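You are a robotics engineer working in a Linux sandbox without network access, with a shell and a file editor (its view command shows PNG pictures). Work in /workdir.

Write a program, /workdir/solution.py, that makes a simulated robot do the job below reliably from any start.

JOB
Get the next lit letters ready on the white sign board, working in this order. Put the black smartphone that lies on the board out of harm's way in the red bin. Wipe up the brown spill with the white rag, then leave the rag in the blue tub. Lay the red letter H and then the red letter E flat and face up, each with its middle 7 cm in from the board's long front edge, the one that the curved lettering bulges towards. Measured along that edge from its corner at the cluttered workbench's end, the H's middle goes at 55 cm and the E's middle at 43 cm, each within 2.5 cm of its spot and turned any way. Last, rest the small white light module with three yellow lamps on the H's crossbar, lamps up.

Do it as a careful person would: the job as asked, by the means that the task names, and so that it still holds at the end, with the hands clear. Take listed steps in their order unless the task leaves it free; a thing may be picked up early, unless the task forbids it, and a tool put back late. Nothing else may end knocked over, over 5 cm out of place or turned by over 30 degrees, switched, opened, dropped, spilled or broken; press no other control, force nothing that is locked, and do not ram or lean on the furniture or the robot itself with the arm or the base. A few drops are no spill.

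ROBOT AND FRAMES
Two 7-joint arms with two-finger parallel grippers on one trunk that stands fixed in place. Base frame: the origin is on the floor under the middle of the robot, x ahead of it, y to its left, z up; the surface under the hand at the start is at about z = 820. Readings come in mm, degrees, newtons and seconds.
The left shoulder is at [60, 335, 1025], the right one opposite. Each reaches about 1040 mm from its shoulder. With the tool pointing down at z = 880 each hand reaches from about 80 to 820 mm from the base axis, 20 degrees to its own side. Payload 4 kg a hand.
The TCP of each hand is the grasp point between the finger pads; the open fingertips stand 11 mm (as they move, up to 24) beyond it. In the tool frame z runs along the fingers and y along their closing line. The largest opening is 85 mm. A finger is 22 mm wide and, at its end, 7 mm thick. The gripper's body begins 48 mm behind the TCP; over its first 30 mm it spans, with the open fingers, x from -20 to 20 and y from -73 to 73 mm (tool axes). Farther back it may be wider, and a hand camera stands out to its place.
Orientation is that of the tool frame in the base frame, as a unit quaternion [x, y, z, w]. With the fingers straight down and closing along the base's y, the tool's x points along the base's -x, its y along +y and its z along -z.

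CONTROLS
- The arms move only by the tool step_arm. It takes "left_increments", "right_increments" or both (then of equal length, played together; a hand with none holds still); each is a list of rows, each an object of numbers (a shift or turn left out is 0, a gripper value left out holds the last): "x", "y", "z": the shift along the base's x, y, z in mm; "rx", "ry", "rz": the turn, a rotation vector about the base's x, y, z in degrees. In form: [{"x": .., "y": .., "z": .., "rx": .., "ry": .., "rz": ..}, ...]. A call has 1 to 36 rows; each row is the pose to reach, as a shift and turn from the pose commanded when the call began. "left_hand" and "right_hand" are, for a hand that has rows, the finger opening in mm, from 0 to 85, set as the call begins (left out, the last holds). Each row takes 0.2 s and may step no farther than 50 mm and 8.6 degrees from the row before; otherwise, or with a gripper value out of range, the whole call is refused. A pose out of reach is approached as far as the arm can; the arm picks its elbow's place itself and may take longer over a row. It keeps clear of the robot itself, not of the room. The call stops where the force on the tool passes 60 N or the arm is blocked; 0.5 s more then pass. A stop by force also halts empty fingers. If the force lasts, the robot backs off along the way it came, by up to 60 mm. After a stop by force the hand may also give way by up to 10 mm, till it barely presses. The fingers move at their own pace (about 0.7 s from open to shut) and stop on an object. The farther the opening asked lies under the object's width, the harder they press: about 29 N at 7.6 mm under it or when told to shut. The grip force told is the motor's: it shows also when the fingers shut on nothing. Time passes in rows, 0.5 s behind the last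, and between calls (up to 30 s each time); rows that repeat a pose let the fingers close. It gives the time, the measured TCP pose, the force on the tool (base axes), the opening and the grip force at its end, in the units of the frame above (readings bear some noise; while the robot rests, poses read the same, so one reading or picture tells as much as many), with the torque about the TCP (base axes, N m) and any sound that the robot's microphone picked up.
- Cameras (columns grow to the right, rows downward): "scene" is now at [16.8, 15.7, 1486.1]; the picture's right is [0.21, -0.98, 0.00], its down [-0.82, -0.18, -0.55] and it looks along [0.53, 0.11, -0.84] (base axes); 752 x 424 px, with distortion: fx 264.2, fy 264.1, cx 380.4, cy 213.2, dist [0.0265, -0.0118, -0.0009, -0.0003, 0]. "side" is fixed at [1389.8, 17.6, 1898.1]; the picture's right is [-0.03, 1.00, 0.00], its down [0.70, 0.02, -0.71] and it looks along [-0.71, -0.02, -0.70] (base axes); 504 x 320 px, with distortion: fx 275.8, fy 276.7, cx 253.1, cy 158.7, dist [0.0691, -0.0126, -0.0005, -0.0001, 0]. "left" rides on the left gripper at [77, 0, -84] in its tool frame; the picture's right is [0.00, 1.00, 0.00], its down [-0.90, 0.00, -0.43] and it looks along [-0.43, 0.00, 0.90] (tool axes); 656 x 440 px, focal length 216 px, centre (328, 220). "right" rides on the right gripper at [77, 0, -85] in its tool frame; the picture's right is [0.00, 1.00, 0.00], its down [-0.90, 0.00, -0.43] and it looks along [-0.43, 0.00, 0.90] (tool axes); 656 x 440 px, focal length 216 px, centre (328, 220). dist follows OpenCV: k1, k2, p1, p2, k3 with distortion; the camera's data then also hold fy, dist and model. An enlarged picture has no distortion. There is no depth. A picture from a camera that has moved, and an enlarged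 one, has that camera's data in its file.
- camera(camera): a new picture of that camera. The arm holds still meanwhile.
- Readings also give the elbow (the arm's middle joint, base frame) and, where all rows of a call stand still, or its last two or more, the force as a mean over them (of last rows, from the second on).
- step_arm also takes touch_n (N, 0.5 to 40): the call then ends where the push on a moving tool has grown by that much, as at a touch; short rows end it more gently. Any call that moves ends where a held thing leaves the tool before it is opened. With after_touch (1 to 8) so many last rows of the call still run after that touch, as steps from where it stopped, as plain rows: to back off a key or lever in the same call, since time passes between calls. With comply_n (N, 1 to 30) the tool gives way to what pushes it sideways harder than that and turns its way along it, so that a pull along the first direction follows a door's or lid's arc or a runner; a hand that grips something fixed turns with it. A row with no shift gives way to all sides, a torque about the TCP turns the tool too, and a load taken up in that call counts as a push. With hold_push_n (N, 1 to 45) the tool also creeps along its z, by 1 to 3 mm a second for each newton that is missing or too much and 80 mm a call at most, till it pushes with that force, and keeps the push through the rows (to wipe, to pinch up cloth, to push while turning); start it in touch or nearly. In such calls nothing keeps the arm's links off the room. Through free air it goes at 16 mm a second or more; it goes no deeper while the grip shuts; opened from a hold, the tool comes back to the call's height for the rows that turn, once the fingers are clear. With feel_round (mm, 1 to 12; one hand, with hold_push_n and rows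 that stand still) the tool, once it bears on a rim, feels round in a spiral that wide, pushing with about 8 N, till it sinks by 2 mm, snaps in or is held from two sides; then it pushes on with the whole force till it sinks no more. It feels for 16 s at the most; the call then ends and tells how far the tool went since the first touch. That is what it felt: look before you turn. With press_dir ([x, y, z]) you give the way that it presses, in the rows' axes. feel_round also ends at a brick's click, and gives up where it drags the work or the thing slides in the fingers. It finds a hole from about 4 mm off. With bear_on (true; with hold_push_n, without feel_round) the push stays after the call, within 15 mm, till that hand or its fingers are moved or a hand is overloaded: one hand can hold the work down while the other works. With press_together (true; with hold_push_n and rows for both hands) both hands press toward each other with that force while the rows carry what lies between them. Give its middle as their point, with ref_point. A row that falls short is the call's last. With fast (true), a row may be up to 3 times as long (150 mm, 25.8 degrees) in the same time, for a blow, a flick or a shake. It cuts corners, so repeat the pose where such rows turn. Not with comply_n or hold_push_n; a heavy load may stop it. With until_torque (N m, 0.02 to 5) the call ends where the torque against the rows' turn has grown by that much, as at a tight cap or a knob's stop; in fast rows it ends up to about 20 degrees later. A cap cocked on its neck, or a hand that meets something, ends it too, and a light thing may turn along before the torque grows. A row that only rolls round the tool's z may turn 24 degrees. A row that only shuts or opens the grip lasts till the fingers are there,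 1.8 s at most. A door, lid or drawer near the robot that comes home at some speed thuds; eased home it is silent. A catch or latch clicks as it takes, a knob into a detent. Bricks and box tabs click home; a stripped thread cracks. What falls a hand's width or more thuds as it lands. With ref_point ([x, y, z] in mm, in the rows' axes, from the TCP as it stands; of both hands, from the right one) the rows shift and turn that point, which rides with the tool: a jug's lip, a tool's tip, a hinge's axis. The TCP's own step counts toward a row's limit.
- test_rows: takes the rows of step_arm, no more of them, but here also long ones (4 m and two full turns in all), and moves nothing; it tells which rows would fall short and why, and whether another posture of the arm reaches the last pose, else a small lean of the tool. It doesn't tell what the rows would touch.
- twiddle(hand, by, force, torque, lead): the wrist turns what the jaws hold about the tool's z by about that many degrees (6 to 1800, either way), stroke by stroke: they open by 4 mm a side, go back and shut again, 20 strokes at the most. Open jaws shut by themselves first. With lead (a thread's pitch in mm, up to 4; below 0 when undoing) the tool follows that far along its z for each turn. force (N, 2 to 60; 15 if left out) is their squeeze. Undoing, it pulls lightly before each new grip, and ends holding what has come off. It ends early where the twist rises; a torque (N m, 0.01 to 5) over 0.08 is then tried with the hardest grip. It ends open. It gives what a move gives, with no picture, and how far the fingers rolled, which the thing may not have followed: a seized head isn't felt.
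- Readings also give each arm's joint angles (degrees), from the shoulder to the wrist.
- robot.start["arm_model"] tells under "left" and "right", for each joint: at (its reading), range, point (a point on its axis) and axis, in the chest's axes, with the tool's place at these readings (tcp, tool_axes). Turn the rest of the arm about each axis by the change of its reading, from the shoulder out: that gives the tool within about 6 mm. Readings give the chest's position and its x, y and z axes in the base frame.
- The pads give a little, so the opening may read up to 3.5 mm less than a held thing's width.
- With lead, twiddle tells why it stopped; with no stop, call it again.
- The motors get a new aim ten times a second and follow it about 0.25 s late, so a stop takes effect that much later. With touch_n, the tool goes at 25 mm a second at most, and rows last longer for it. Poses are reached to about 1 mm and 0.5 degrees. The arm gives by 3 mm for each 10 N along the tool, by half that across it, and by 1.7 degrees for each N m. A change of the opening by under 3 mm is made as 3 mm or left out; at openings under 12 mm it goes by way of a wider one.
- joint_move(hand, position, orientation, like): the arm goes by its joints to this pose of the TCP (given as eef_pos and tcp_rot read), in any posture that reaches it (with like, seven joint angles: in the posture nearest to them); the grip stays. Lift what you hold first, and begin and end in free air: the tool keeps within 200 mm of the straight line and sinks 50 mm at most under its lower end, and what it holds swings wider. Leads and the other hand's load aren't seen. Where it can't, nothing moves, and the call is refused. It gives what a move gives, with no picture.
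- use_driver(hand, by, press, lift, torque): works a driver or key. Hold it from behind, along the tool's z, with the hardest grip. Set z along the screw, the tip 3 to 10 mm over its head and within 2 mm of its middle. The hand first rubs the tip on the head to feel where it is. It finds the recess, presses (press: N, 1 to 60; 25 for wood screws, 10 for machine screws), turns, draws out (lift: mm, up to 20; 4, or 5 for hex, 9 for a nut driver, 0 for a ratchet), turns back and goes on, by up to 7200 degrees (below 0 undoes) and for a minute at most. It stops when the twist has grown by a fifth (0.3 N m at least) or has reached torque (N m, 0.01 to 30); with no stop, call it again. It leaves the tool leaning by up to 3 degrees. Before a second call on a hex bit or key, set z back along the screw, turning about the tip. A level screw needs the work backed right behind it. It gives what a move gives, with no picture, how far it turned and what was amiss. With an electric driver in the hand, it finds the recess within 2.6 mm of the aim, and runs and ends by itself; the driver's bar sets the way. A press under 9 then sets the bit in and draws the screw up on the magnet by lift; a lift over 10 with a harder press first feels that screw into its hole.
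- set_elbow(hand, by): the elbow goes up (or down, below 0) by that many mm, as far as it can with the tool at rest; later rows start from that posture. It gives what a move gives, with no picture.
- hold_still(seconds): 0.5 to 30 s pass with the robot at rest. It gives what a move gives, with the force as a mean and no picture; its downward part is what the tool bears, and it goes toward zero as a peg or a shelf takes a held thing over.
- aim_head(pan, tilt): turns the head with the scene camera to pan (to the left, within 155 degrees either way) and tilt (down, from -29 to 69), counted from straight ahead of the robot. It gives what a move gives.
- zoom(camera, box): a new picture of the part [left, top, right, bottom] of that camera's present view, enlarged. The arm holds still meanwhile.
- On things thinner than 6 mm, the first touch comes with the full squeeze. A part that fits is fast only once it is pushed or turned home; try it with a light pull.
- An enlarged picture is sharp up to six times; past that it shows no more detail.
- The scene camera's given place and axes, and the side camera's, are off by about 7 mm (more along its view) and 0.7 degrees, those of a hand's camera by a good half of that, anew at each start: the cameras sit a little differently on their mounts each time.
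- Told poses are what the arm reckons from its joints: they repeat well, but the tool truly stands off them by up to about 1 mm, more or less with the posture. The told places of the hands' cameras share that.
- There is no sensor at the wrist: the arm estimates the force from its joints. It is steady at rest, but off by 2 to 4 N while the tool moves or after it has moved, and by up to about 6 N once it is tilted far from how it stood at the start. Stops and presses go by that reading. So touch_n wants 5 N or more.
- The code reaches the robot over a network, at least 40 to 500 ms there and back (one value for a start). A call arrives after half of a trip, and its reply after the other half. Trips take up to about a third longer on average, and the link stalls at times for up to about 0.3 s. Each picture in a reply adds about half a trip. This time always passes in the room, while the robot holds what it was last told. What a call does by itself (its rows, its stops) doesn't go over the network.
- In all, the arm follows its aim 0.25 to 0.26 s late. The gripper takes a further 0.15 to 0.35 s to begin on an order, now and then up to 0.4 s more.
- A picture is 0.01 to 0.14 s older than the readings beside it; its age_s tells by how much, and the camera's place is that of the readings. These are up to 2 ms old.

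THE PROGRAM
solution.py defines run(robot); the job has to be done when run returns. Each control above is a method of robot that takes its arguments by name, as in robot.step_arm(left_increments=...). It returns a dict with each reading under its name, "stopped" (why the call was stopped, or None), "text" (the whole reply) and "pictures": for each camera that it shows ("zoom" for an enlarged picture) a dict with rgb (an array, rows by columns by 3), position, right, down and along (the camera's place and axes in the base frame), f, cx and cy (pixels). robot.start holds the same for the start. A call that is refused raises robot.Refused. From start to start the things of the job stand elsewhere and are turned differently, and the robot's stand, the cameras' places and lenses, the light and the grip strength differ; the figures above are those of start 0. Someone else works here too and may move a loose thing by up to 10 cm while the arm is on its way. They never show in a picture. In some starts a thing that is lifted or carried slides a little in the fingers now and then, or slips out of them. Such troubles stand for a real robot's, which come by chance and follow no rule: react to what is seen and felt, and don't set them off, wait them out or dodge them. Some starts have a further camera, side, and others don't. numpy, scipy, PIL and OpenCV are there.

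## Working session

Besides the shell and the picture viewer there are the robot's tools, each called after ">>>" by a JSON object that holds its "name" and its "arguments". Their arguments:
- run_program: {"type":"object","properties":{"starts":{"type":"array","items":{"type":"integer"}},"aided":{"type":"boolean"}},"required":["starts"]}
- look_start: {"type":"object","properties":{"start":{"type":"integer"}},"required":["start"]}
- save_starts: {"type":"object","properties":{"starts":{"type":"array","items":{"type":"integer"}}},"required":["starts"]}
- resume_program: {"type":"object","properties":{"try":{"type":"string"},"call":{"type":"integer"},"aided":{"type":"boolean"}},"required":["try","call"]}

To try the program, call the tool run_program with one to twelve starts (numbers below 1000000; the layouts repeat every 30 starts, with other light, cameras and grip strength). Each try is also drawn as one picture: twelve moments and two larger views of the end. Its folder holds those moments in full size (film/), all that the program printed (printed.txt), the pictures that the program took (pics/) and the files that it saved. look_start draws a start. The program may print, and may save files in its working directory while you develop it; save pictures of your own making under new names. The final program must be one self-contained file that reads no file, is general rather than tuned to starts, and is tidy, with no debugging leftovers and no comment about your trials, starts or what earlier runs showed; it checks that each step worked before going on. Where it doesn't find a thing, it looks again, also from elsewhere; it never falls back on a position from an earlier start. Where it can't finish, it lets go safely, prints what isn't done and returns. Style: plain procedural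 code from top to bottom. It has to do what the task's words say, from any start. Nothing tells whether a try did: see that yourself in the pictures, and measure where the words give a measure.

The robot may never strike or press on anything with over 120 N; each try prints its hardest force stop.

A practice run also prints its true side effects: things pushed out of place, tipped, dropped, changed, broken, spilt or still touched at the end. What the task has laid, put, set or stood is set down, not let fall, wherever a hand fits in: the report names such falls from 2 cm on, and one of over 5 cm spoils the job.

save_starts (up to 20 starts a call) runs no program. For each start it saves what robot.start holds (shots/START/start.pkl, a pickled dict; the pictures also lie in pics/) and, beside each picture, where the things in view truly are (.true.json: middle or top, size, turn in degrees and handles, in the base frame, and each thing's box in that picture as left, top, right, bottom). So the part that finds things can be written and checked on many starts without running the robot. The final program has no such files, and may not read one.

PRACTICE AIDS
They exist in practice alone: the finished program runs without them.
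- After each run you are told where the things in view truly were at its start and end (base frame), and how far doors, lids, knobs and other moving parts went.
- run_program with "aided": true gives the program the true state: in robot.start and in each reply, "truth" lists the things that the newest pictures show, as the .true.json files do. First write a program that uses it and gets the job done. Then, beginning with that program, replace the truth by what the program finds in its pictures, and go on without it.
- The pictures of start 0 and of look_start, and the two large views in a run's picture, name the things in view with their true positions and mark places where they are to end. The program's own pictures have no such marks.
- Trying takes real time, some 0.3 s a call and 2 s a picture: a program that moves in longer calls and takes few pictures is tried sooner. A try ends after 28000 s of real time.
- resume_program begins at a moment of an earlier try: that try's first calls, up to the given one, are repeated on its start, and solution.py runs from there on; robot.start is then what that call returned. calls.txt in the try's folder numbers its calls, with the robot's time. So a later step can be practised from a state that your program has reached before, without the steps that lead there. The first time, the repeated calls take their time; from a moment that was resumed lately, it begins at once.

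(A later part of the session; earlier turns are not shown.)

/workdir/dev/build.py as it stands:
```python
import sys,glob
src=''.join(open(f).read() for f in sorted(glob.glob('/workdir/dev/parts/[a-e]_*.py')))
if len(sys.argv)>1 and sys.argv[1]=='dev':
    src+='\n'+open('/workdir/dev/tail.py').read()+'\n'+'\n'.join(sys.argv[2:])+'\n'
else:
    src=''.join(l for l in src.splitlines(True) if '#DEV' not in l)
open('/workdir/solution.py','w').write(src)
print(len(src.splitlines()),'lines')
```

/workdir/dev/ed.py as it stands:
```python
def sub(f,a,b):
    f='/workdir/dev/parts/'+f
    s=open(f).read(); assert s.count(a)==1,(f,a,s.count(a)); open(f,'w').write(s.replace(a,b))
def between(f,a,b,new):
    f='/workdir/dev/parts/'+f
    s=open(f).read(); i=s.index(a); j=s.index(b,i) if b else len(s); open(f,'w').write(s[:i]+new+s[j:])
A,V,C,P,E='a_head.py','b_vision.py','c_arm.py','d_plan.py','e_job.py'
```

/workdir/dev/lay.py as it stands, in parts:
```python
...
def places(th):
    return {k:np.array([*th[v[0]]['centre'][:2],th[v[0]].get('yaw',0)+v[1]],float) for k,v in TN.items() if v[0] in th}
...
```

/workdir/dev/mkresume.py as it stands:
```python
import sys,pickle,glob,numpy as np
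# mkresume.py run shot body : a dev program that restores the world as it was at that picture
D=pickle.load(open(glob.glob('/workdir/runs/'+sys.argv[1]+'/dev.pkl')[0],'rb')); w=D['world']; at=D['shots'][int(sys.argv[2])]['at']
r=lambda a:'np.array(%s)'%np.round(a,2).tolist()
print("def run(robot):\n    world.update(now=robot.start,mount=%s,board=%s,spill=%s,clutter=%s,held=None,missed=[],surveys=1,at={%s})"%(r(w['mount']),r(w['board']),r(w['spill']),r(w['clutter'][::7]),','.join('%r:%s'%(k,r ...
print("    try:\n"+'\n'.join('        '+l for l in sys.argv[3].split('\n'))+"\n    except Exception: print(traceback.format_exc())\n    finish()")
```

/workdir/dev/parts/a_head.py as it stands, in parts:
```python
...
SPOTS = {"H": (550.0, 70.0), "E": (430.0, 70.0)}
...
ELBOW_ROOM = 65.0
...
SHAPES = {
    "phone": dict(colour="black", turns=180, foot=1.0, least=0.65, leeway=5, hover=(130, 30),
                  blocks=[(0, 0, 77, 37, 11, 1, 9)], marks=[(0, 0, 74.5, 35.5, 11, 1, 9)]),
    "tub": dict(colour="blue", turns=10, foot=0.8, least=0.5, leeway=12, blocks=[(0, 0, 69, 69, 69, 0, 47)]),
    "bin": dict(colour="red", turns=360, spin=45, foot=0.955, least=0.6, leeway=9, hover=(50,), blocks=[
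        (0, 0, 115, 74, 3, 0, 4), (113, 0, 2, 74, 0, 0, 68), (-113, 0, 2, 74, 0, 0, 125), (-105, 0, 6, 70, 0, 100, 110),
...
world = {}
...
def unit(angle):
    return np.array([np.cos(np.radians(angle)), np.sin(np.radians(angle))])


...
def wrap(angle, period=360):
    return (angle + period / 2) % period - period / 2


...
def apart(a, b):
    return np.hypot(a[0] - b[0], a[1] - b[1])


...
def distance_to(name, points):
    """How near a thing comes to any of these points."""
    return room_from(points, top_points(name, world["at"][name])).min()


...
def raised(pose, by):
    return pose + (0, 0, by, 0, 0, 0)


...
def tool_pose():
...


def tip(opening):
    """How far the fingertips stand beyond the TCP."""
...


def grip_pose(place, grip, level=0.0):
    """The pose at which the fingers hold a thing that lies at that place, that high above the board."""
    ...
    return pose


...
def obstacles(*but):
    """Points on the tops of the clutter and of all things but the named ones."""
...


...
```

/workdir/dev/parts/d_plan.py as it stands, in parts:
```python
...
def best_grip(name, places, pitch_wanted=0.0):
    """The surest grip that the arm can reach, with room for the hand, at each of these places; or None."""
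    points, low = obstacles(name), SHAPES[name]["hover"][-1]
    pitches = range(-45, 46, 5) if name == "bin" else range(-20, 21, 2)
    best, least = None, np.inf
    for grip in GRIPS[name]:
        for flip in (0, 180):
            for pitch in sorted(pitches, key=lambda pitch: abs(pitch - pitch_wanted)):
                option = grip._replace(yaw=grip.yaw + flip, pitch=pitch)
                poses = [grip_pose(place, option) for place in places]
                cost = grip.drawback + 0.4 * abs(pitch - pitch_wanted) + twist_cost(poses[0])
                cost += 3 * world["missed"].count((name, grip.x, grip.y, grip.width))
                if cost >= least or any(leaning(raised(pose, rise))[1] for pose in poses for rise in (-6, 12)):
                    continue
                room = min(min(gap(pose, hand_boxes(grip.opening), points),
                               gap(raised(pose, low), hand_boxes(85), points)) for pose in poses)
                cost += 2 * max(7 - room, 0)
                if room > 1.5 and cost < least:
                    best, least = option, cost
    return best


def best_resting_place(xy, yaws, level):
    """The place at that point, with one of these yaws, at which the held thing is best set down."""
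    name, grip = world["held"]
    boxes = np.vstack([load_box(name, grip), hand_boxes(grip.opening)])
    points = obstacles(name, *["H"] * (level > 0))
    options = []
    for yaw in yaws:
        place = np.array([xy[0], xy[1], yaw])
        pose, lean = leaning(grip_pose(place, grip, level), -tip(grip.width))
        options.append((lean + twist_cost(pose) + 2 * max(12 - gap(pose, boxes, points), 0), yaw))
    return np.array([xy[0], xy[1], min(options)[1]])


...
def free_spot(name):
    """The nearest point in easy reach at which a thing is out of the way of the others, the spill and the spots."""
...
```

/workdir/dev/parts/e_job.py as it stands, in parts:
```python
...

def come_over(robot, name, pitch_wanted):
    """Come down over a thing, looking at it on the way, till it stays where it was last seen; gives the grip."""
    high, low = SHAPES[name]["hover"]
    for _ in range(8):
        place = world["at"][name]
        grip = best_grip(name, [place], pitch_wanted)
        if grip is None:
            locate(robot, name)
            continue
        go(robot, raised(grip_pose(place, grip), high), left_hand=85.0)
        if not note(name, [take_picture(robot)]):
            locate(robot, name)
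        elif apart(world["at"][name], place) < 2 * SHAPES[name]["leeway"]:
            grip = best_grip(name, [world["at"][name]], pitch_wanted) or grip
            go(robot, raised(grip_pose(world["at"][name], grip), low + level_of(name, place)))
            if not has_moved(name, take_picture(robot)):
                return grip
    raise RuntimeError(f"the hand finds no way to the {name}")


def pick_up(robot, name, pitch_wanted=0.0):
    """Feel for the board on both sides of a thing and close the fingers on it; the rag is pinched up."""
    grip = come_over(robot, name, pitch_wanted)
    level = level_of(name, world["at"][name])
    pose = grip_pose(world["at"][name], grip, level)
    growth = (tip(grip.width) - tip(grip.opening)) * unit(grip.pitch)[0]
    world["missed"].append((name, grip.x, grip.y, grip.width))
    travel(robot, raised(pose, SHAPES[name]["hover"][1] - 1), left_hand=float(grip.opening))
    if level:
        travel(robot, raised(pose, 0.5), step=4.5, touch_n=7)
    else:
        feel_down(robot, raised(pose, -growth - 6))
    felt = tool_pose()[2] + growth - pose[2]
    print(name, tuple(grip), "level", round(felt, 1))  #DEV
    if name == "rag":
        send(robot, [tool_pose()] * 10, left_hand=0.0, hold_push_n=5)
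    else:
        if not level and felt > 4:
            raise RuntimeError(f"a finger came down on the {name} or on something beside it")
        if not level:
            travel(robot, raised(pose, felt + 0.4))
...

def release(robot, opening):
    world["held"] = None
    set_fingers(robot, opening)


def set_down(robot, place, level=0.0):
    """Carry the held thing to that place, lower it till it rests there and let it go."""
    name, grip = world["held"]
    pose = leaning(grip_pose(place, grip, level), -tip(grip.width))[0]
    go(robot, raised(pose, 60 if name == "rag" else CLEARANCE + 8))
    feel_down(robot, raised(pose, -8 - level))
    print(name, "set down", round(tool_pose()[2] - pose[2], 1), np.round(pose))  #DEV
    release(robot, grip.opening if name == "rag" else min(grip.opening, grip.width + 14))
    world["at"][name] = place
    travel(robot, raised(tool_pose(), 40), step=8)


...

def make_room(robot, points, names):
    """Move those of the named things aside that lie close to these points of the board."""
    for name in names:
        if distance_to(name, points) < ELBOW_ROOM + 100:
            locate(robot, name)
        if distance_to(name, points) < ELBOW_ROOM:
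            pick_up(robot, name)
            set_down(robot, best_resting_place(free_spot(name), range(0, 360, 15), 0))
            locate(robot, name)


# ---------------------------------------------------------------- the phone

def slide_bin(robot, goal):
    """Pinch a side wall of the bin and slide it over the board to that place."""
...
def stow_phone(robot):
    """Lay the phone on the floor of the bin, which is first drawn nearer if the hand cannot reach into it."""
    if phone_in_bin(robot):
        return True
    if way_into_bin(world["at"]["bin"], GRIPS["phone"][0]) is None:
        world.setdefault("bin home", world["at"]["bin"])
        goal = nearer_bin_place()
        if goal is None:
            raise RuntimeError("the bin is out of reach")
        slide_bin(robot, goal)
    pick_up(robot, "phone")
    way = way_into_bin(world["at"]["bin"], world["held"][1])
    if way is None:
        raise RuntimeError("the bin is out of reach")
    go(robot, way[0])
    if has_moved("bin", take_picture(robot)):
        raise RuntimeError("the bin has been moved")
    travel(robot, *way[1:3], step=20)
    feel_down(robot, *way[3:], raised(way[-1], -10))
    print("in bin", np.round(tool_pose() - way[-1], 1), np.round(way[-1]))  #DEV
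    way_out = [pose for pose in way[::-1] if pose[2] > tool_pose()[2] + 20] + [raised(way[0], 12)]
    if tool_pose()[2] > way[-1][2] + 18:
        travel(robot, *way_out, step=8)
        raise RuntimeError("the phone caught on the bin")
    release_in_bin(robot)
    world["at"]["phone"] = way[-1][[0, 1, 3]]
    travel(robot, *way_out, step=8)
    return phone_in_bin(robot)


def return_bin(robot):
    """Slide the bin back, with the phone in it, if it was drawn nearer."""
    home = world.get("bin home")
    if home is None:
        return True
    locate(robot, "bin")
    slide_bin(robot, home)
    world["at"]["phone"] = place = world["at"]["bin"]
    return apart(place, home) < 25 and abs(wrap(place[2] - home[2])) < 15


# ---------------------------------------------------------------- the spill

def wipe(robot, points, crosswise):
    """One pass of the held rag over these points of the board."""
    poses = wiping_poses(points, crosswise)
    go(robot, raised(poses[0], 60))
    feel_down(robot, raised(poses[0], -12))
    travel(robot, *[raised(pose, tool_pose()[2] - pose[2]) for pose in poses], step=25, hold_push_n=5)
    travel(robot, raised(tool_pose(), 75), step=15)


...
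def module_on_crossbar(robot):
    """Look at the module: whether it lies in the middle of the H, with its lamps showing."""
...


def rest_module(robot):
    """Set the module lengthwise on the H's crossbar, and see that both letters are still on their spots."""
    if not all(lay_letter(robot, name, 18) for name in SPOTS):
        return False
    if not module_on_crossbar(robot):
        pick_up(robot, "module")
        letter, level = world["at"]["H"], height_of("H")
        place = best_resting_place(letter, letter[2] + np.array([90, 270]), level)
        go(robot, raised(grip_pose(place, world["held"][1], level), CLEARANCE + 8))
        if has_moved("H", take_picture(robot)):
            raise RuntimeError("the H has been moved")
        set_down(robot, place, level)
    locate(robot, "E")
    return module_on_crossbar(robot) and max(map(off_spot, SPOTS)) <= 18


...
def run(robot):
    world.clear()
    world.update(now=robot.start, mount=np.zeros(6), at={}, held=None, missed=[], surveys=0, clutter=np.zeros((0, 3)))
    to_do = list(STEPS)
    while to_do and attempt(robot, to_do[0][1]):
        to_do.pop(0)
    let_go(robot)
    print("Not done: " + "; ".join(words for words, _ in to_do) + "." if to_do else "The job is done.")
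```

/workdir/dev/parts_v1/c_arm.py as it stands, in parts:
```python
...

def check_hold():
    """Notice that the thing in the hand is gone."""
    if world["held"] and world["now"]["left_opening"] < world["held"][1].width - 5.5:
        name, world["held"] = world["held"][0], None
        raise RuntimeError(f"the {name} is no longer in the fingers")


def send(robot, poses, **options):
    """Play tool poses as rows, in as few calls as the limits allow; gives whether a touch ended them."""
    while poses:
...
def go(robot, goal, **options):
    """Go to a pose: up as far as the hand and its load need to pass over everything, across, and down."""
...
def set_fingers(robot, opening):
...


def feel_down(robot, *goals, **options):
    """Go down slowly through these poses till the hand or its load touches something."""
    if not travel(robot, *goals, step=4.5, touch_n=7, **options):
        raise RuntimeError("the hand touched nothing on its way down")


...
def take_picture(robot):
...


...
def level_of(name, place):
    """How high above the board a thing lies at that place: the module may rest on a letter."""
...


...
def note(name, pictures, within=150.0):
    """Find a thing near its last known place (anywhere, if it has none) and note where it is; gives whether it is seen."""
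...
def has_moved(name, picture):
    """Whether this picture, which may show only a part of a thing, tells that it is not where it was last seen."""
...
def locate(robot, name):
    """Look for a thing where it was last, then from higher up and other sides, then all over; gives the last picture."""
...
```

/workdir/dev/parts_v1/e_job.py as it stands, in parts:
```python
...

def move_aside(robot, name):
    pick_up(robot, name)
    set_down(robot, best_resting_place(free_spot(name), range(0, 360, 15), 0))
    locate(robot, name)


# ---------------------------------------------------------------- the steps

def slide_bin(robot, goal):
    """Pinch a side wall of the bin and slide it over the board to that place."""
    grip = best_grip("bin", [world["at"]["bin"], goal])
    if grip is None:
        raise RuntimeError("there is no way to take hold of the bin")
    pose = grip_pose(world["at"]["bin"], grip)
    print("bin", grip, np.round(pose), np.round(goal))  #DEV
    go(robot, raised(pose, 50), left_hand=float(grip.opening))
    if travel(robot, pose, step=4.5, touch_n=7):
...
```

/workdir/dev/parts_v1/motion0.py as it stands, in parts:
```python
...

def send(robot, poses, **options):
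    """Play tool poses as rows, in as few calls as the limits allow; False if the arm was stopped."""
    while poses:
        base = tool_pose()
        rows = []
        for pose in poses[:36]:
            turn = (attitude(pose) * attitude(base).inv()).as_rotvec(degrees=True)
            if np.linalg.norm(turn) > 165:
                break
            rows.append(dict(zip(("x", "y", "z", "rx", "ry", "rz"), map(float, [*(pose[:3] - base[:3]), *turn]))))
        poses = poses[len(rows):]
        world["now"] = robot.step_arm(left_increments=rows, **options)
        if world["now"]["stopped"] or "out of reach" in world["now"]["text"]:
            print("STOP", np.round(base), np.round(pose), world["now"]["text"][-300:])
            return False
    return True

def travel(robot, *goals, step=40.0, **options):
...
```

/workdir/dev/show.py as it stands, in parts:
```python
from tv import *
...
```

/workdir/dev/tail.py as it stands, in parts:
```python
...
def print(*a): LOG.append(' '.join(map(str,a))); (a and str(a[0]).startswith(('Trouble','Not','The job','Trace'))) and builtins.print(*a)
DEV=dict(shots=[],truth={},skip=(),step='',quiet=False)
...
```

```bash
cd /workdir/dev; python3 - <<'EOF'
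from ed import *
between(C,'def check_hold','def send','''def check_hold():
    """Notice that the thing in the hand is gone; it then lies about under the hand."""
    if world["held"] and world["now"]["left_opening"] < world["held"][1].width - 5.5:
        (name, grip), world["held"] = world["held"], None
        world["at"][name] = tool_pose()[[0, 1, 3]] - (0, 0, grip.yaw)
        raise RuntimeError(f"the {name} is no longer in the fingers")


''')
sub(C,'''def feel_down(robot, *goals, **options):
    """Go down slowly through these poses till the hand or its load touches something."""
    if not travel(robot, *goals, step=4.5, touch_n=7, **options):''','''def feel_down(robot, *goals):
    """Go down slowly through these poses, and a little farther, till the hand or its load touches something."""
    if not travel(robot, *goals, raised(goals[-1], -15), step=4.5, touch_n=7):''')
sub(P,'''    points, low = obstacles(name), SHAPES[name]["hover"][-1]
''','''    level, low = level_of(name, places[0]), SHAPES[name]["hover"][-1]
    points = obstacles(name, *(SPOTS if level else ()))
''')
sub(P,'poses = [grip_pose(place, option) for place in places]','poses = [grip_pose(place, option, level) for place in places]')
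sub(P,'points = obstacles(name, *["H"] * (level > 0))','points = obstacles(name, *(SPOTS if level else ()))')
between(E,'def come_over','def release(','''def come_over(robot, name, pitch_wanted):
    """Come down over a thing, looking at it on the way, till it stays where it was last seen; gives the grip."""
    high, low = SHAPES[name]["hover"]
    for _ in range(8):
        if best_grip(name, [world["at"][name]], pitch_wanted) is None:
            locate(robot, name)
        place = world["at"][name]
        grip = best_grip(name, [place], pitch_wanted)
        if grip is None:
            break
        go(robot, raised(grip_pose(place, grip), high), left_hand=85.0)
        if not note(name, [take_picture(robot)]):
            locate(robot, name)
        elif apart(world["at"][name], place) < 2 * SHAPES[name]["leeway"]:
            grip = best_grip(name, [world["at"][name]], pitch_wanted) or grip
            go(robot, raised(grip_pose(world["at"][name], grip), low + level_of(name, place)))
            if not has_moved(name, take_picture(robot)):
                return grip
    raise RuntimeError(f"the hand finds no way to the {name}")


def lower_fingers(robot, name, grip):
    """Bring the open fingers down on both sides of a thing, so far that their tips will just clear what it lies on."""
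    level = level_of(name, world["at"][name])
    pose = grip_pose(world["at"][name], grip, level)
    travel(robot, raised(pose, SHAPES[name]["hover"][1] - 1), left_hand=float(grip.opening))
    if level:
        travel(robot, raised(pose, world["felt"]), step=4.5, touch_n=7)
        return
    lengthening = (tip(grip.width) - tip(grip.opening)) * unit(grip.pitch)[0]
    feel_down(robot, raised(pose, -lengthening))
    felt = tool_pose()[2] + lengthening - pose[2]
    print(name, tuple(grip), "level", round(felt, 1))  #DEV
    if name == "rag":
        return
    if felt > 4:
        raise RuntimeError(f"a finger came down on the {name} or on something beside it")
    world["felt"] = felt
    travel(robot, raised(pose, felt + 0.4))


def pick_up(robot, name, pitch_wanted=0.0):
    """Take a thing between the fingertips; the rag is pinched up. A grip that misses is less liked the next time."""
    grip = come_over(robot, name, pitch_wanted)
    world["missed"].append((name, grip.x, grip.y, grip.width))
    lower_fingers(robot, name, grip)
    if name == "rag":
        send(robot, [tool_pose()] * 10, left_hand=0.0, hold_push_n=5)
    elif has_moved(name, take_picture(robot)):
        raise RuntimeError(f"the {name} has been moved")
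    else:
        set_fingers(robot, 0)
    print("  opening", world["now"]["left_opening"])  #DEV
    if not -5.5 < world["now"]["left_opening"] - grip.width < (25 if name == "rag" else 3.5):
        raise RuntimeError(f"the fingers missed the {name}")
    world["held"] = (name, grip)
    world["missed"].pop()


''')
sub(E,'feel_down(robot, raised(pose, -8 - level))','feel_down(robot, raised(pose, -level))')
sub(E,'feel_down(robot, *way[3:], raised(way[-1], -10))','feel_down(robot, *way[3:])')
sub(E,'feel_down(robot, raised(poses[0], -12))','feel_down(robot, poses[0])')
between(E,'def make_room','# ---------------------------------------------------------------- the phone','''def move_aside(robot, name):
    pick_up(robot, name)
    set_down(robot, best_resting_place(free_spot(name), range(0, 360, 15), 0))
    locate(robot, name)


def make_room(robot, points, names):
    """Move those of the named things aside that lie close to these points of the board."""
    for name in names:
        if distance_to(name, points) < ELBOW_ROOM + 100:
            locate(robot, name)
        if distance_to(name, points) < ELBOW_ROOM:
            move_aside(robot, name)


''')
between(E,'def return_bin','# ---------------------------------------------------------------- the spill','''def return_bin(robot):
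    """Slide the bin back if it was drawn nearer. It lags in the pinch, so each aim makes up for the last miss."""
    home = aim = world.get("bin home")
    if home is None:
        return True
    locate(robot, "bin")
    for _ in range(3):
        if apart(world["at"]["bin"], home) > 15 and best_grip("bin", [world["at"]["bin"], aim]):
            slide_bin(robot, aim)
            aim = aim + home - world["at"]["bin"]
    world["at"]["phone"] = place = world["at"]["bin"]
    return apart(place, home) < 38 and abs(wrap(place[2] - home[2])) < 22


''')
sub(E,'''    if not module_on_crossbar(robot):
        pick_up(robot, "module")
''','''    if not module_on_crossbar(robot):
        if best_grip("module", [world["at"]["module"]]) is None:
            move_aside(robot, min(SPOTS, key=lambda name: distance_to(name, world["at"]["module"][None])))
            return False
        pick_up(robot, "module")
''')
sub(E,'world.update(now=robot.start, mount=np.zeros(6), at={}, held=None, missed=[], surveys=0, clutter=np.zeros((0, 3)))','''world.update(now=robot.start, mount=np.zeros(6), at={}, clutter=np.zeros((0, 3)),
                 held=None, missed=[], felt=0.0, surveys=0)''')
EOF
sed -i 's/held=None,missed=\[\],surveys=1/held=None,missed=[],felt=0.0,surveys=1/' mkresume.py
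python3 build.py dev "DEV['skip']=('wipe','rag')"
```

```text
1255 lines
```

>>> {"name": "run_program", "arguments": {"starts": [382,381,378,365,389], "aided": true}}

```text
start 382: the program ran to its end; ended at 268 s after 142 calls; force stops 0; side effects: none; picture: runs/024_start382/film.png
truly, at the start (base frame, mm): black smartphone middle [714.0, 441.0, 825.0], turned 108.0 degrees; parts bin middle [902.0, 791.0, 883.0], turned 140.0 degrees; white rag middle [555.0, 248.0, 827.0], its own corners [[487.0, 243.0, 822.0], [508.0, 218.0, 821.0], [590.0, 191.0, 821.0], [558.0, 189.0, 827.0]], 52% lying open; blue plastic tub middle [702.0, 256.0, 843.0], turned 82.0 degrees; red letter h middle [310.0, 711.0, 825.0], turned -90.0 degrees; sign board top [640.0, 300.0, 820.0], turned -90.0 degrees; red letter e middle [272.0, 474.0, 825.0], turned -90.0 degrees; light module middle [461.0, 394.0, 822.0], turned -27.0 degrees; curled blue liner scrap middle [405.0, -19.0, 834.0], its own corners [[438.0, -92.0, 837.0], [435.0, 11.0, 829.0], [439.0, 13.0, 827.0], [438.0, -87.0, 837.0]], 66% lying open; self-adhesive light strip middle [534.0, 10.0, 829.0], its own corners [[502.0, 5.0, 821.0], [881.0, 145.0, 823.0], [881.0, 145.0, 829.0], [501.0, 1.0, 821.0]], 98% lying open; blue backing liner middle [535.0, 10.0, 829.0], its own corners [[462.0, 21.0, 826.0], [880.0, 146.0, 823.0], [880.0, 146.0, 829.0], [461.0, 17.0, 822.0]], 99% lying open
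truly, at the end (base frame, mm): black smartphone middle [908.0, 768.0, 829.0], turned 115.0 degrees; parts bin middle [909.0, 761.0, 882.0], turned 122.0 degrees; white rag middle [555.0, 248.0, 827.0], its own corners [[487.0, 243.0, 822.0], [508.0, 218.0, 821.0], [590.0, 191.0, 821.0], [558.0, 189.0, 827.0]], 52% lying open; blue plastic tub middle [702.0, 256.0, 843.0], turned 82.0 degrees; red letter h middle [297.0, 240.0, 826.0], turned -110.0 degrees; sign board top [640.0, 300.0, 820.0], turned -90.0 degrees; red letter e middle [298.0, 118.0, 825.0], turned -130.0 degrees; light module middle [295.0, 239.0, 833.0], turned -110.0 degrees; curled blue liner scrap middle [405.0, -19.0, 834.0], its own corners [[438.0, -92.0, 837.0], [435.0, 11.0, 829.0], [439.0, 13.0, 827.0], [438.0, -87.0, 837.0]], 66% lying open; self-adhesive light strip middle [534.0, 10.0, 829.0], its own corners [[502.0, 5.0, 821.0], [881.0, 145.0, 823.0], [881.0, 145.0, 829.0], [501.0, 1.0, 821.0]], 98% lying open; blue backing liner middle [535.0, 10.0, 829.0], its own corners [[462.0, 21.0, 826.0], [880.0, 146.0, 823.0], [880.0, 146.0, 829.0], [461.0, 17.0, 822.0]], 99% lying open
truly, parts that move: black smartphone side button slides from 0 (shut) to 1 (open) mm: -0 at the start, -0 to -0 on the way, -0 at the end
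The job is done.

start 381: the program ran to its end; ended at 232 s after 131 calls; force stops 0; side effects: none; picture: runs/024_start381/film.png
truly, at the start (base frame, mm): black smartphone middle [704.0, 307.0, 825.0], turned 124.0 degrees; parts bin middle [818.0, 665.0, 883.0], turned 147.0 degrees; white rag middle [505.0, 148.0, 827.0], its own corners [[437.0, 143.0, 822.0], [458.0, 118.0, 821.0], [540.0, 91.0, 821.0], [508.0, 89.0, 827.0]], 52% lying open; blue plastic tub middle [670.0, 140.0, 843.0], turned -90.0 degrees; red letter h middle [295.0, 607.0, 825.0], turned -90.0 degrees; sign board top [590.0, 200.0, 820.0], turned -90.0 degrees; red letter e middle [253.0, 393.0, 825.0], turned -90.0 degrees; light module middle [493.0, 284.0, 822.0], turned -54.0 degrees; curled blue liner scrap middle [355.0, -119.0, 834.0], its own corners [[388.0, -192.0, 837.0], [385.0, -89.0, 829.0], [389.0, -87.0, 827.0], [388.0, -187.0, 837.0]], 66% lying open; self-adhesive light strip middle [484.0, -90.0, 829.0], its own corners [[452.0, -95.0, 821.0], [831.0, 45.0, 823.0], [831.0, 45.0, 829.0], [451.0, -100.0, 821.0]], 98% lying open; blue backing liner middle [485.0, -90.0, 829.0], its own corners [[412.0, -79.0, 826.0], [830.0, 46.0, 823.0], [830.0, 46.0, 829.0], [411.0, -83.0, 822.0]], 99% lying open
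truly, at the end (base frame, mm): black smartphone middle [824.0, 667.0, 829.0], turned 147.0 degrees; parts bin middle [818.0, 663.0, 883.0], turned 147.0 degrees; white rag middle [505.0, 148.0, 827.0], its own corners [[437.0, 143.0, 822.0], [458.0, 118.0, 821.0], [540.0, 91.0, 821.0], [508.0, 89.0, 827.0]], 52% lying open; blue plastic tub middle [670.0, 140.0, 843.0], turned -90.0 degrees; red letter h middle [247.0, 139.0, 825.0], turned -140.0 degrees; sign board top [590.0, 200.0, 820.0], turned -90.0 degrees; red letter e middle [249.0, 19.0, 825.0], turned -130.0 degrees; light module middle [246.0, 138.0, 832.0], turned 40.0 degrees; curled blue liner scrap middle [355.0, -119.0, 834.0], its own corners [[388.0, -192.0, 837.0], [385.0, -89.0, 829.0], [389.0, -87.0, 827.0], [388.0, -187.0, 837.0]], 66% lying open; self-adhesive light strip middle [484.0, -90.0, 829.0], its own corners [[452.0, -95.0, 821.0], [831.0, 45.0, 823.0], [831.0, 45.0, 829.0], [451.0, -100.0, 821.0]], 98% lying open; blue backing liner middle [485.0, -90.0, 829.0], its own corners [[412.0, -79.0, 826.0], [830.0, 46.0, 823.0], [830.0, 46.0, 829.0], [411.0, -83.0, 822.0]], 99% lying open
truly, parts that move: black smartphone side button slides from 0 (shut) to 1 (open) mm: -0 at the start, -0 to -0 on the way, -0 at the end
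Trouble: the H is no longer in the fingers.
The job is done.

start 378: the program ran to its end; ended at 209 s after 117 calls; force stops 0; side effects: none; picture: runs/024_start378/film.png
truly, at the start (base frame, mm): black smartphone middle [670.0, 344.0, 825.0], turned 23.0 degrees; parts bin middle [758.0, 695.0, 883.0], turned -166.0 degrees; white rag middle [505.0, 148.0, 827.0], its own corners [[437.0, 143.0, 822.0], [458.0, 118.0, 821.0], [540.0, 91.0, 821.0], [508.0, 89.0, 827.0]], 52% lying open; blue plastic tub middle [670.0, 140.0, 843.0], turned -90.0 degrees; red letter h middle [297.0, 661.0, 825.0], turned -90.0 degrees; sign board top [590.0, 200.0, 820.0], turned -90.0 degrees; red letter e middle [244.0, 415.0, 825.0], turned -90.0 degrees; light module middle [381.0, 497.0, 823.0], turned -158.0 degrees; curled blue liner scrap middle [355.0, -119.0, 834.0], its own corners [[388.0, -192.0, 837.0], [385.0, -89.0, 829.0], [389.0, -87.0, 827.0], [388.0, -187.0, 837.0]], 66% lying open; self-adhesive light strip middle [484.0, -90.0, 829.0], its own corners [[452.0, -95.0, 821.0], [831.0, 45.0, 823.0], [831.0, 45.0, 829.0], [451.0, -100.0, 821.0]], 98% lying open; blue backing liner middle [485.0, -90.0, 829.0], its own corners [[412.0, -79.0, 826.0], [830.0, 46.0, 823.0], [830.0, 46.0, 829.0], [411.0, -83.0, 822.0]], 99% lying open
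truly, at the end (base frame, mm): black smartphone middle [764.0, 696.0, 830.0], turned -167.0 degrees; parts bin middle [759.0, 692.0, 883.0], turned -167.0 degrees; white rag middle [505.0, 148.0, 827.0], its own corners [[437.0, 143.0, 822.0], [458.0, 118.0, 821.0], [540.0, 91.0, 821.0], [508.0, 89.0, 827.0]], 52% lying open; blue plastic tub middle [670.0, 140.0, 843.0], turned -90.0 degrees; red letter h middle [249.0, 140.0, 825.0], turned -140.0 degrees; sign board top [590.0, 200.0, 820.0], turned -90.0 degrees; red letter e middle [248.0, 20.0, 825.0], turned -130.0 degrees; light module middle [248.0, 141.0, 832.0], turned -140.0 degrees; curled blue liner scrap middle [355.0, -119.0, 834.0], its own corners [[388.0, -192.0, 837.0], [385.0, -89.0, 829.0], [389.0, -87.0, 827.0], [388.0, -187.0, 837.0]], 66% lying open; self-adhesive light strip middle [484.0, -90.0, 829.0], its own corners [[452.0, -95.0, 821.0], [831.0, 45.0, 823.0], [831.0, 45.0, 829.0], [451.0, -100.0, 821.0]], 98% lying open; blue backing liner middle [485.0, -90.0, 829.0], its own corners [[412.0, -79.0, 826.0], [830.0, 46.0, 823.0], [830.0, 46.0, 829.0], [411.0, -83.0, 822.0]], 99% lying open
truly, parts that move: black smartphone side button slides from 0 (shut) to 1 (open) mm: -0 at the start, -0 to -0 on the way, -0 at the end
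The job is done.

start 365: the program ran to its end; ended at 234 s after 141 calls; force stops 0; side effects: none; picture: runs/024_start365/film.png
truly, at the start (base frame, mm): black smartphone middle [680.0, 368.0, 825.0], turned -153.0 degrees; parts bin middle [698.0, 730.0, 883.0], turned -44.0 degrees; white rag middle [505.0, 148.0, 827.0], its own corners [[437.0, 143.0, 822.0], [458.0, 118.0, 821.0], [540.0, 91.0, 821.0], [508.0, 89.0, 827.0]], 52% lying open; blue plastic tub middle [670.0, 140.0, 843.0], turned -90.0 degrees; red letter h middle [279.0, 505.0, 825.0], turned -90.0 degrees; sign board top [590.0, 200.0, 820.0], turned -90.0 degrees; red letter e middle [251.0, 424.0, 825.0], turned -90.0 degrees; light module middle [238.0, 273.0, 822.0], turned 96.0 degrees; curled blue liner scrap middle [355.0, -119.0, 834.0], its own corners [[388.0, -192.0, 837.0], [385.0, -89.0, 829.0], [389.0, -87.0, 827.0], [388.0, -187.0, 837.0]], 66% lying open; self-adhesive light strip middle [484.0, -90.0, 829.0], its own corners [[452.0, -95.0, 821.0], [831.0, 45.0, 823.0], [831.0, 45.0, 829.0], [451.0, -100.0, 821.0]], 98% lying open; blue backing liner middle [485.0, -90.0, 829.0], its own corners [[412.0, -79.0, 826.0], [830.0, 46.0, 823.0], [830.0, 46.0, 829.0], [411.0, -83.0, 822.0]], 99% lying open
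truly, at the end (base frame, mm): black smartphone middle [682.0, 709.0, 830.0], turned -44.0 degrees; parts bin middle [698.0, 729.0, 883.0], turned -44.0 degrees; white rag middle [505.0, 148.0, 827.0], its own corners [[437.0, 143.0, 822.0], [458.0, 118.0, 821.0], [540.0, 91.0, 821.0], [508.0, 89.0, 827.0]], 52% lying open; blue plastic tub middle [670.0, 140.0, 843.0], turned -90.0 degrees; red letter h middle [247.0, 136.0, 825.0], turned -140.0 degrees; sign board top [590.0, 200.0, 820.0], turned -90.0 degrees; red letter e middle [249.0, 16.0, 825.0], turned -130.0 degrees; light module middle [247.0, 136.0, 832.0], turned -140.0 degrees; curled blue liner scrap middle [355.0, -119.0, 834.0], its own corners [[388.0, -192.0, 837.0], [385.0, -89.0, 829.0], [389.0, -87.0, 827.0], [388.0, -187.0, 837.0]], 66% lying open; self-adhesive light strip middle [484.0, -90.0, 829.0], its own corners [[452.0, -95.0, 821.0], [831.0, 45.0, 823.0], [831.0, 45.0, 829.0], [451.0, -100.0, 821.0]], 98% lying open; blue backing liner middle [485.0, -90.0, 829.0], its own corners [[412.0, -79.0, 826.0], [830.0, 46.0, 823.0], [830.0, 46.0, 829.0], [411.0, -83.0, 822.0]], 99% lying open
truly, parts that move: black smartphone side button slides from 0 (shut) to 1 (open) mm: -0 at the start, -0 to -0 on the way, -0 at the end
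Trouble: the H is no longer in the fingers.
Trouble: the module is no longer in the fingers.
The job is done.

start 389: the program ran to its end; ended at 258 s after 144 calls; force stops 0; side effects: none; picture: runs/024_start389/film.png
truly, at the start (base frame, mm): black smartphone middle [642.0, 509.0, 825.0], turned 84.0 degrees; parts bin middle [671.0, 876.0, 883.0], turned 173.0 degrees; white rag middle [505.0, 298.0, 827.0], its own corners [[437.0, 293.0, 822.0], [458.0, 268.0, 821.0], [540.0, 241.0, 821.0], [508.0, 239.0, 827.0]], 52% lying open; blue plastic tub middle [670.0, 290.0, 843.0], turned -90.0 degrees; red letter h middle [263.0, 620.0, 825.0], turned -90.0 degrees; sign board top [590.0, 350.0, 820.0], turned -90.0 degrees; red letter e middle [221.0, 511.0, 825.0], turned -90.0 degrees; light module middle [218.0, 407.0, 822.0], turned -134.0 degrees; blue backing liner middle [485.0, 60.0, 829.0], its own corners [[412.0, 71.0, 826.0], [830.0, 196.0, 823.0], [830.0, 196.0, 829.0], [411.0, 67.0, 822.0]], 99% lying open; self-adhesive light strip middle [484.0, 60.0, 829.0], its own corners [[452.0, 55.0, 821.0], [831.0, 195.0, 823.0], [831.0, 195.0, 829.0], [451.0, 50.0, 821.0]], 98% lying open; curled blue liner scrap middle [355.0, 31.0, 834.0], its own corners [[388.0, -42.0, 837.0], [385.0, 61.0, 829.0], [389.0, 63.0, 827.0], [388.0, -37.0, 837.0]], 66% lying open
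truly, at the end (base frame, mm): black smartphone middle [677.0, 885.0, 830.0], turned 173.0 degrees; parts bin middle [671.0, 876.0, 883.0], turned 173.0 degrees; white rag middle [505.0, 298.0, 827.0], its own corners [[437.0, 293.0, 822.0], [458.0, 268.0, 821.0], [540.0, 241.0, 821.0], [508.0, 239.0, 827.0]], 52% lying open; blue plastic tub middle [670.0, 290.0, 843.0], turned -90.0 degrees; red letter h middle [247.0, 291.0, 826.0], turned -100.0 degrees; sign board top [590.0, 350.0, 820.0], turned -90.0 degrees; red letter e middle [249.0, 170.0, 825.0], turned -130.0 degrees; light module middle [247.0, 292.0, 833.0], turned 80.0 degrees; curled blue liner scrap middle [355.0, 31.0, 834.0], its own corners [[388.0, -42.0, 837.0], [385.0, 61.0, 829.0], [389.0, 63.0, 827.0], [388.0, -37.0, 837.0]], 66% lying open; self-adhesive light strip middle [484.0, 60.0, 829.0], its own corners [[452.0, 55.0, 821.0], [831.0, 195.0, 823.0], [831.0, 195.0, 829.0], [451.0, 50.0, 821.0]], 98% lying open; blue backing liner middle [485.0, 60.0, 829.0], its own corners [[412.0, 71.0, 826.0], [830.0, 196.0, 823.0], [830.0, 196.0, 829.0], [411.0, 67.0, 822.0]], 99% lying open
truly, parts that move: black smartphone side button slides from 0 (shut) to 1 (open) mm: -0 at the start, -0 to -0 on the way, -0 at the end
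Trouble: the bin is out of reach.
The job is done.
```

```bash
cd /workdir; sed -n '/slide the bin/,/lay the H/p' runs/024_start382/log.txt | cut -c1-150; grep level runs/024_start382/log.txt; sed -n '/put the phone/,/slide the bin/p' runs/024_start389/log.txt | cut -c1-150; cd dev; python3 show.py '024*382:7,8,17,18'
```

```text
== slide the bin back t=105
  #14 bin [711 690 410] moved 0 [0.85, 0.85, 0.85] err -2.7 -1.3 -0.5
bin Grip(x=-70, y=72, z=103, yaw=0, width=4, opening=30, drawback=1.75, pitch=35) [602. 673. 949. 410.  35.   0.] [898. 789. 409.]
  opening 3.2
  #15 bin [899 755 399] moved 35 [0.83, 0.83, 0.83] err -5.2 -2.5 -0.4
bin Grip(x=-70, y=72, z=103, yaw=0, width=4, opening=30, drawback=1.75, pitch=40) [787. 757. 949. 399.  40.   0.] [898. 824. 420.]
  opening 3.2
  #16 bin [897 765 387] moved 60 [0.81, 0.81, 0.81] err -3.5 -1.5 -0.4
  #17 bin [898 765  27] moved 1 [0.82, 0.82, 0.82] err -2.2 -1.4 -0.4
bin Grip(x=-70, y=72, z=103, yaw=0, width=4, opening=30, drawback=1.75, pitch=35) [791. 792. 949.  27.  35.   0.] [898. 789. 409.]
  opening 3.2
  #18 bin [894 759 393] moved 31 [0.82, 0.82, 0.82] err -5.9 -2.4 -0.7
bin Grip(x=-70, y=72, z=103, yaw=0, width=4, opening=30, drawback=1.75, pitch=40) [783. 772. 949. 393.  40.   0.] [903. 820. 425.]
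  opening 3.2
  #19 bin [905 760 392] moved 60 [0.81, 0.81, 0.81] err -4.0 -1.2 -0.4
== lay the H t=182
phone (-3, 0, 0, 180, 74, 85, 0, 0) level -3.0
H (0, 0, 0, 0, 70, 85, 0, 0) level -2.0
E (0, 4.5, 0, 0, 56, 76, 0, 0) level -1.1
module (0, 0, 0, 180, 15, 36, 0, 0) level -1.4
== put the phone in the bin t=32
  #7 bin [670 877  83] moved 1 [0.98, 0.98] err -1.0 1.4 -0.2
  floor covered 0.0
bin Grip(x=-70, y=72, z=103, yaw=0, width=4, opening=30, drawback=1.75, pitch=10) [589. 813. 949.  83.  10.   0.] [614. 828.  83.]
  opening 3.3
  #8 bin [640 871 439] moved 51 [0.99, 0.99, 0.98] err -0.7 1.3 -0.6
  #9 phone [642 510 174] moved 2 [0.93, 0.93, 0.93] err 0.3 0.7 -0.2
  moved? phone [0.2 0.4 0.5] 0.9 0.91
phone (-3, 0, 0, 180, 74, 85, 0, 0) level 0.1
  moved? phone [0.2 0.6 0.8] 0.87 0.89
  opening 73.9
Trouble: the bin is out of reach.
phone set down 0.2 [645. 509. 835.  -6.  -0.   0.]
  #12 bin [640 871 439] moved 0 [0.98, 0.98] err -0.7 1.0 -0.6
  floor covered 0.0
bin Grip(x=-70, y=72, z=103, yaw=0, width=4, opening=30, drawback=1.75, pitch=5) [556. 813. 948. 439.   5.   0.] [607. 840. 439.]
  opening 3.3
  #13 bin [608 840 439] moved 1 [0.99, 0.98, 0.98] err -1.3 0.8 0.4
  #14 phone [642 511 174] moved 1 [0.93, 0.93, 0.93] err 0.1 0.7 -0.2
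  moved? phone [0.2 0.6 0.3] 0.9 0.91
phone (-3, 0, 0, 180, 74, 85, 0, 0) level -0.1
  moved? phone [0.2 0.8 1.4] 0.85 0.88
  opening 73.9
  moved? bin [ 1.2 -0.3  0.3] 0.96 0.98
in bin [-0.  -0.2  8.3  0.1  0.   0.1] [613. 847. 840.  80.   5.  -4.]
  narrowed 66.3
  #18 bin [607 838 439] moved 2 [0.86, 0.86, 0.86] err -0.1 1.3 -0.6
  floor covered 0.33
== slide the bin back t=148
```

View /workdir/dev/m1.png

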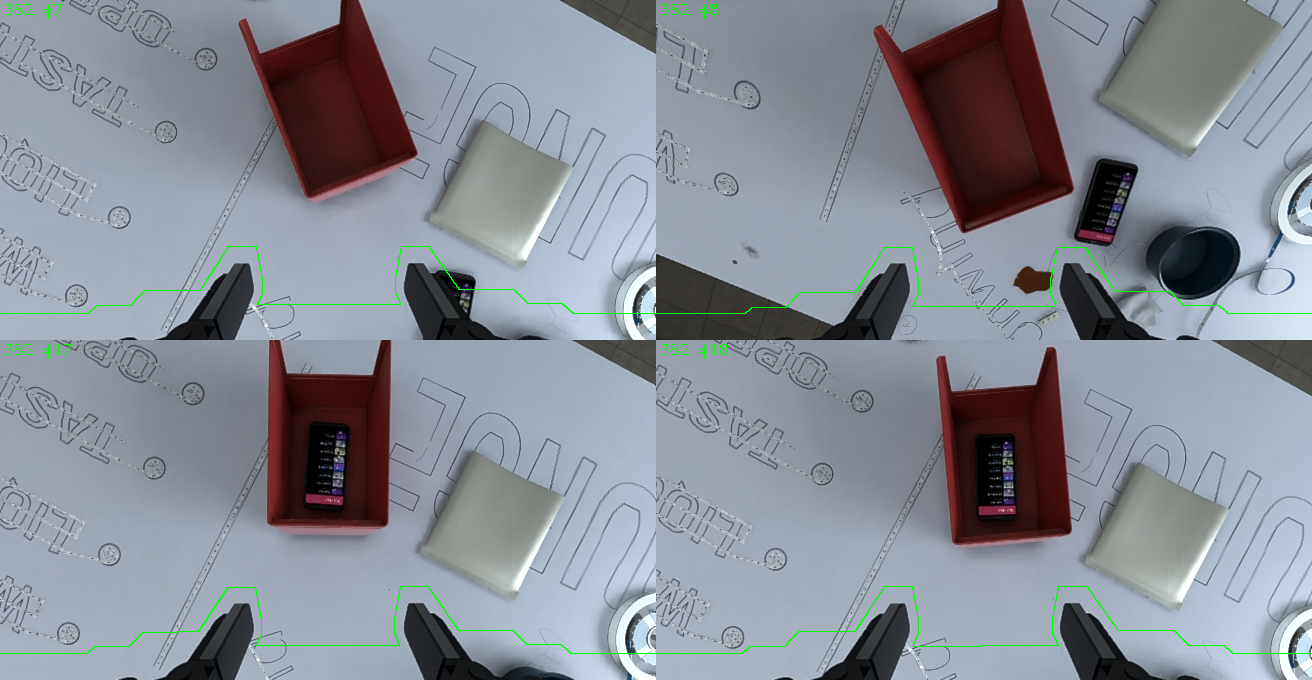

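```bash
cd /workdir/dev; grep camera ../runs/024_start382/calls.txt | sed -n '15p'; python3 build.py dev "$(python3 mkresume.py 024*382 15 'def show(w):
    builtins.print(w,np.round(tool_pose()).astype(int),world["now"]["left_opening"],world["now"]["left_contact_force"],world["now"]["left_torque"],[(t["centre"],t["yaw"]) for t in robot.camera(camera="left").get("truth") or [] if t["name"] in ("parts bin",)])
world["at"]["bin"]=np.array([711,690,410.]); home=np.array([898,789,409.])
for x,z,pitch,goal in ((-70,103,35,home),(-45,88,40,np.array([711,690,410.])),(-45,88,40,home)):
    grip=Grip(x,72,z,0,4,30,0,pitch); pose=grip_pose(world["at"]["bin"],grip)
    go(robot,raised(pose,60),left_hand=30.); builtins.print(travel(robot,pose,step=4.5,touch_n=7)); set_fingers(robot,0); show("shut")
    travel(robot,raised(pose,14),step=4); world["now"]=robot.hold_still(seconds=1); show("up")
    travel(robot,raised(grip_pose(goal,grip),14),step=10); show("over")
    travel(robot,grip_pose(goal,grip),step=3); show("down")
    set_fingers(robot,30); world["at"]["bin"]=goal; travel(robot,raised(tool_pose(),60),step=10); locate(robot,"bin"); show("free")')"
```

```text
47 107.8 s camera
1269 lines
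```

>>> {"name": "resume_program", "arguments": {"try": "024_start382", "call": 47, "aided": true}}

```text
start 382: the program ran to its end; ended at 188 s after 48 calls; force stops 0; side effects: none; picture: runs/025_start382/film.png
truly, at the start (base frame, mm): black smartphone middle [714.0, 441.0, 825.0], turned 108.0 degrees; parts bin middle [902.0, 791.0, 883.0], turned 140.0 degrees; white rag middle [555.0, 248.0, 827.0], its own corners [[487.0, 243.0, 822.0], [508.0, 218.0, 821.0], [590.0, 191.0, 821.0], [558.0, 189.0, 827.0]], 52% lying open; blue plastic tub middle [702.0, 256.0, 843.0], turned 82.0 degrees; red letter h middle [310.0, 711.0, 825.0], turned -90.0 degrees; sign board top [640.0, 300.0, 820.0], turned -90.0 degrees; red letter e middle [272.0, 474.0, 825.0], turned -90.0 degrees; light module middle [461.0, 394.0, 822.0], turned -27.0 degrees; curled blue liner scrap middle [405.0, -19.0, 834.0], its own corners [[438.0, -92.0, 837.0], [435.0, 11.0, 829.0], [439.0, 13.0, 827.0], [438.0, -87.0, 837.0]], 66% lying open; self-adhesive light strip middle [534.0, 10.0, 829.0], its own corners [[502.0, 5.0, 821.0], [881.0, 145.0, 823.0], [881.0, 145.0, 829.0], [501.0, 1.0, 821.0]], 98% lying open; blue backing liner middle [535.0, 10.0, 829.0], its own corners [[462.0, 21.0, 826.0], [880.0, 146.0, 823.0], [880.0, 146.0, 829.0], [461.0, 17.0, 822.0]], 99% lying open
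truly, at the end (base frame, mm): black smartphone middle [906.0, 797.0, 830.0], turned 140.0 degrees; parts bin middle [900.0, 793.0, 883.0], turned 140.0 degrees; white rag middle [555.0, 248.0, 827.0], its own corners [[487.0, 243.0, 822.0], [508.0, 218.0, 821.0], [590.0, 191.0, 821.0], [558.0, 189.0, 827.0]], 52% lying open; blue plastic tub middle [702.0, 256.0, 843.0], turned 82.0 degrees; red letter h middle [310.0, 711.0, 825.0], turned -90.0 degrees; sign board top [640.0, 300.0, 820.0], turned -90.0 degrees; red letter e middle [272.0, 474.0, 825.0], turned -90.0 degrees; light module middle [461.0, 394.0, 822.0], turned -27.0 degrees; silver foil pouch middle [956.0, 460.0, 823.0]
truly, parts that move: black smartphone side button slides from 0 (shut) to 1 (open) mm: -0 at the start, -0 to -0 on the way, -0 at the end
False
shut [602 672 950  50  35   0] 3.2 [0.7, 0.5, -0.3] [0.14, -0.16, 0.12] [([714.0, 691.0, 882.0], 140.0)]
up [602 672 961  49  34   1] 3.2 [0.2, 0.6, -6.8] [0.07, 0.62, -0.07] [([711.0, 694.0, 889.0], 140.0)]
over [788 773 964  50  36  -1] 3.2 [-0.1, -1.1, -5.5] [0.34, 0.6, -0.01] [([900.0, 794.0, 897.0], 140.0)]
down [789 774 951  49  35  -1] 2.9 [-0.2, 0.4, -3.2] [0.26, 0.03, 0.09] [([901.0, 793.0, 884.0], 139.0)]
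free [ 730  698 1098   28   25    0] 85.1 [1.8, 0.5, -2.6] [0.18, 0.26, 0.2] [([902.0, 793.0, 883.0], 139.0)]
False
shut [805 795 934  49  40   0] 3.2 [1.3, 0.6, -0.6] [0.18, -0.04, 0.14] [([901.0, 794.0, 883.0], 139.0)]
up [804 794 943  48  40   1] 3.2 [-0.2, 1.2, -5.5] [0.14, 0.55, -0.08] [([898.0, 794.0, 890.0], 139.0)]
over [618 691 952  51  40   0] 3.2 [2.1, 0.6, -5.5] [0.2, 0.67, -0.04] [([714.0, 693.0, 899.0], 141.0)]
down [617 689 935  50  40  -1] 2.9 [-0.6, 0.9, -2.4] [-0.04, -0.01, -0.03] [([713.0, 690.0, 883.0], 140.0)]
free [ 619  640 1105   28   10    0] 85.1 [2.5, 0.2, -1.2] [0.15, 0.59, 0.3] [([713.0, 690.0, 882.0], 140.0)]
False
shut [616 689 933  50  40  -1] 3.2 [-0.1, 0.4, -0.6] [0.32, -0.1, 0.21] [([713.0, 690.0, 883.0], 140.0)]
up [616 689 947  49  40   1] 3.2 [0.4, -0.1, -6.4] [0.57, 0.71, 0.06] [([711.0, 692.0, 894.0], 140.0)]
over [803 790 945  49  40   0] 3.2 [0.5, -0.1, -5.7] [0.37, 0.71, 0.17] [([899.0, 791.0, 893.0], 139.0)]
down [805 791 936  50  40   0] 3.2 [-0.6, -0.2, -6.2] [0.53, 0.59, 0.01] [([900.0, 793.0, 885.0], 140.0)]
free [ 731  698 1098   28   25    0] 85.1 [1.2, 0.8, -1.2] [0.24, 0.33, 0.16] [([900.0, 793.0, 883.0], 140.0)]
```

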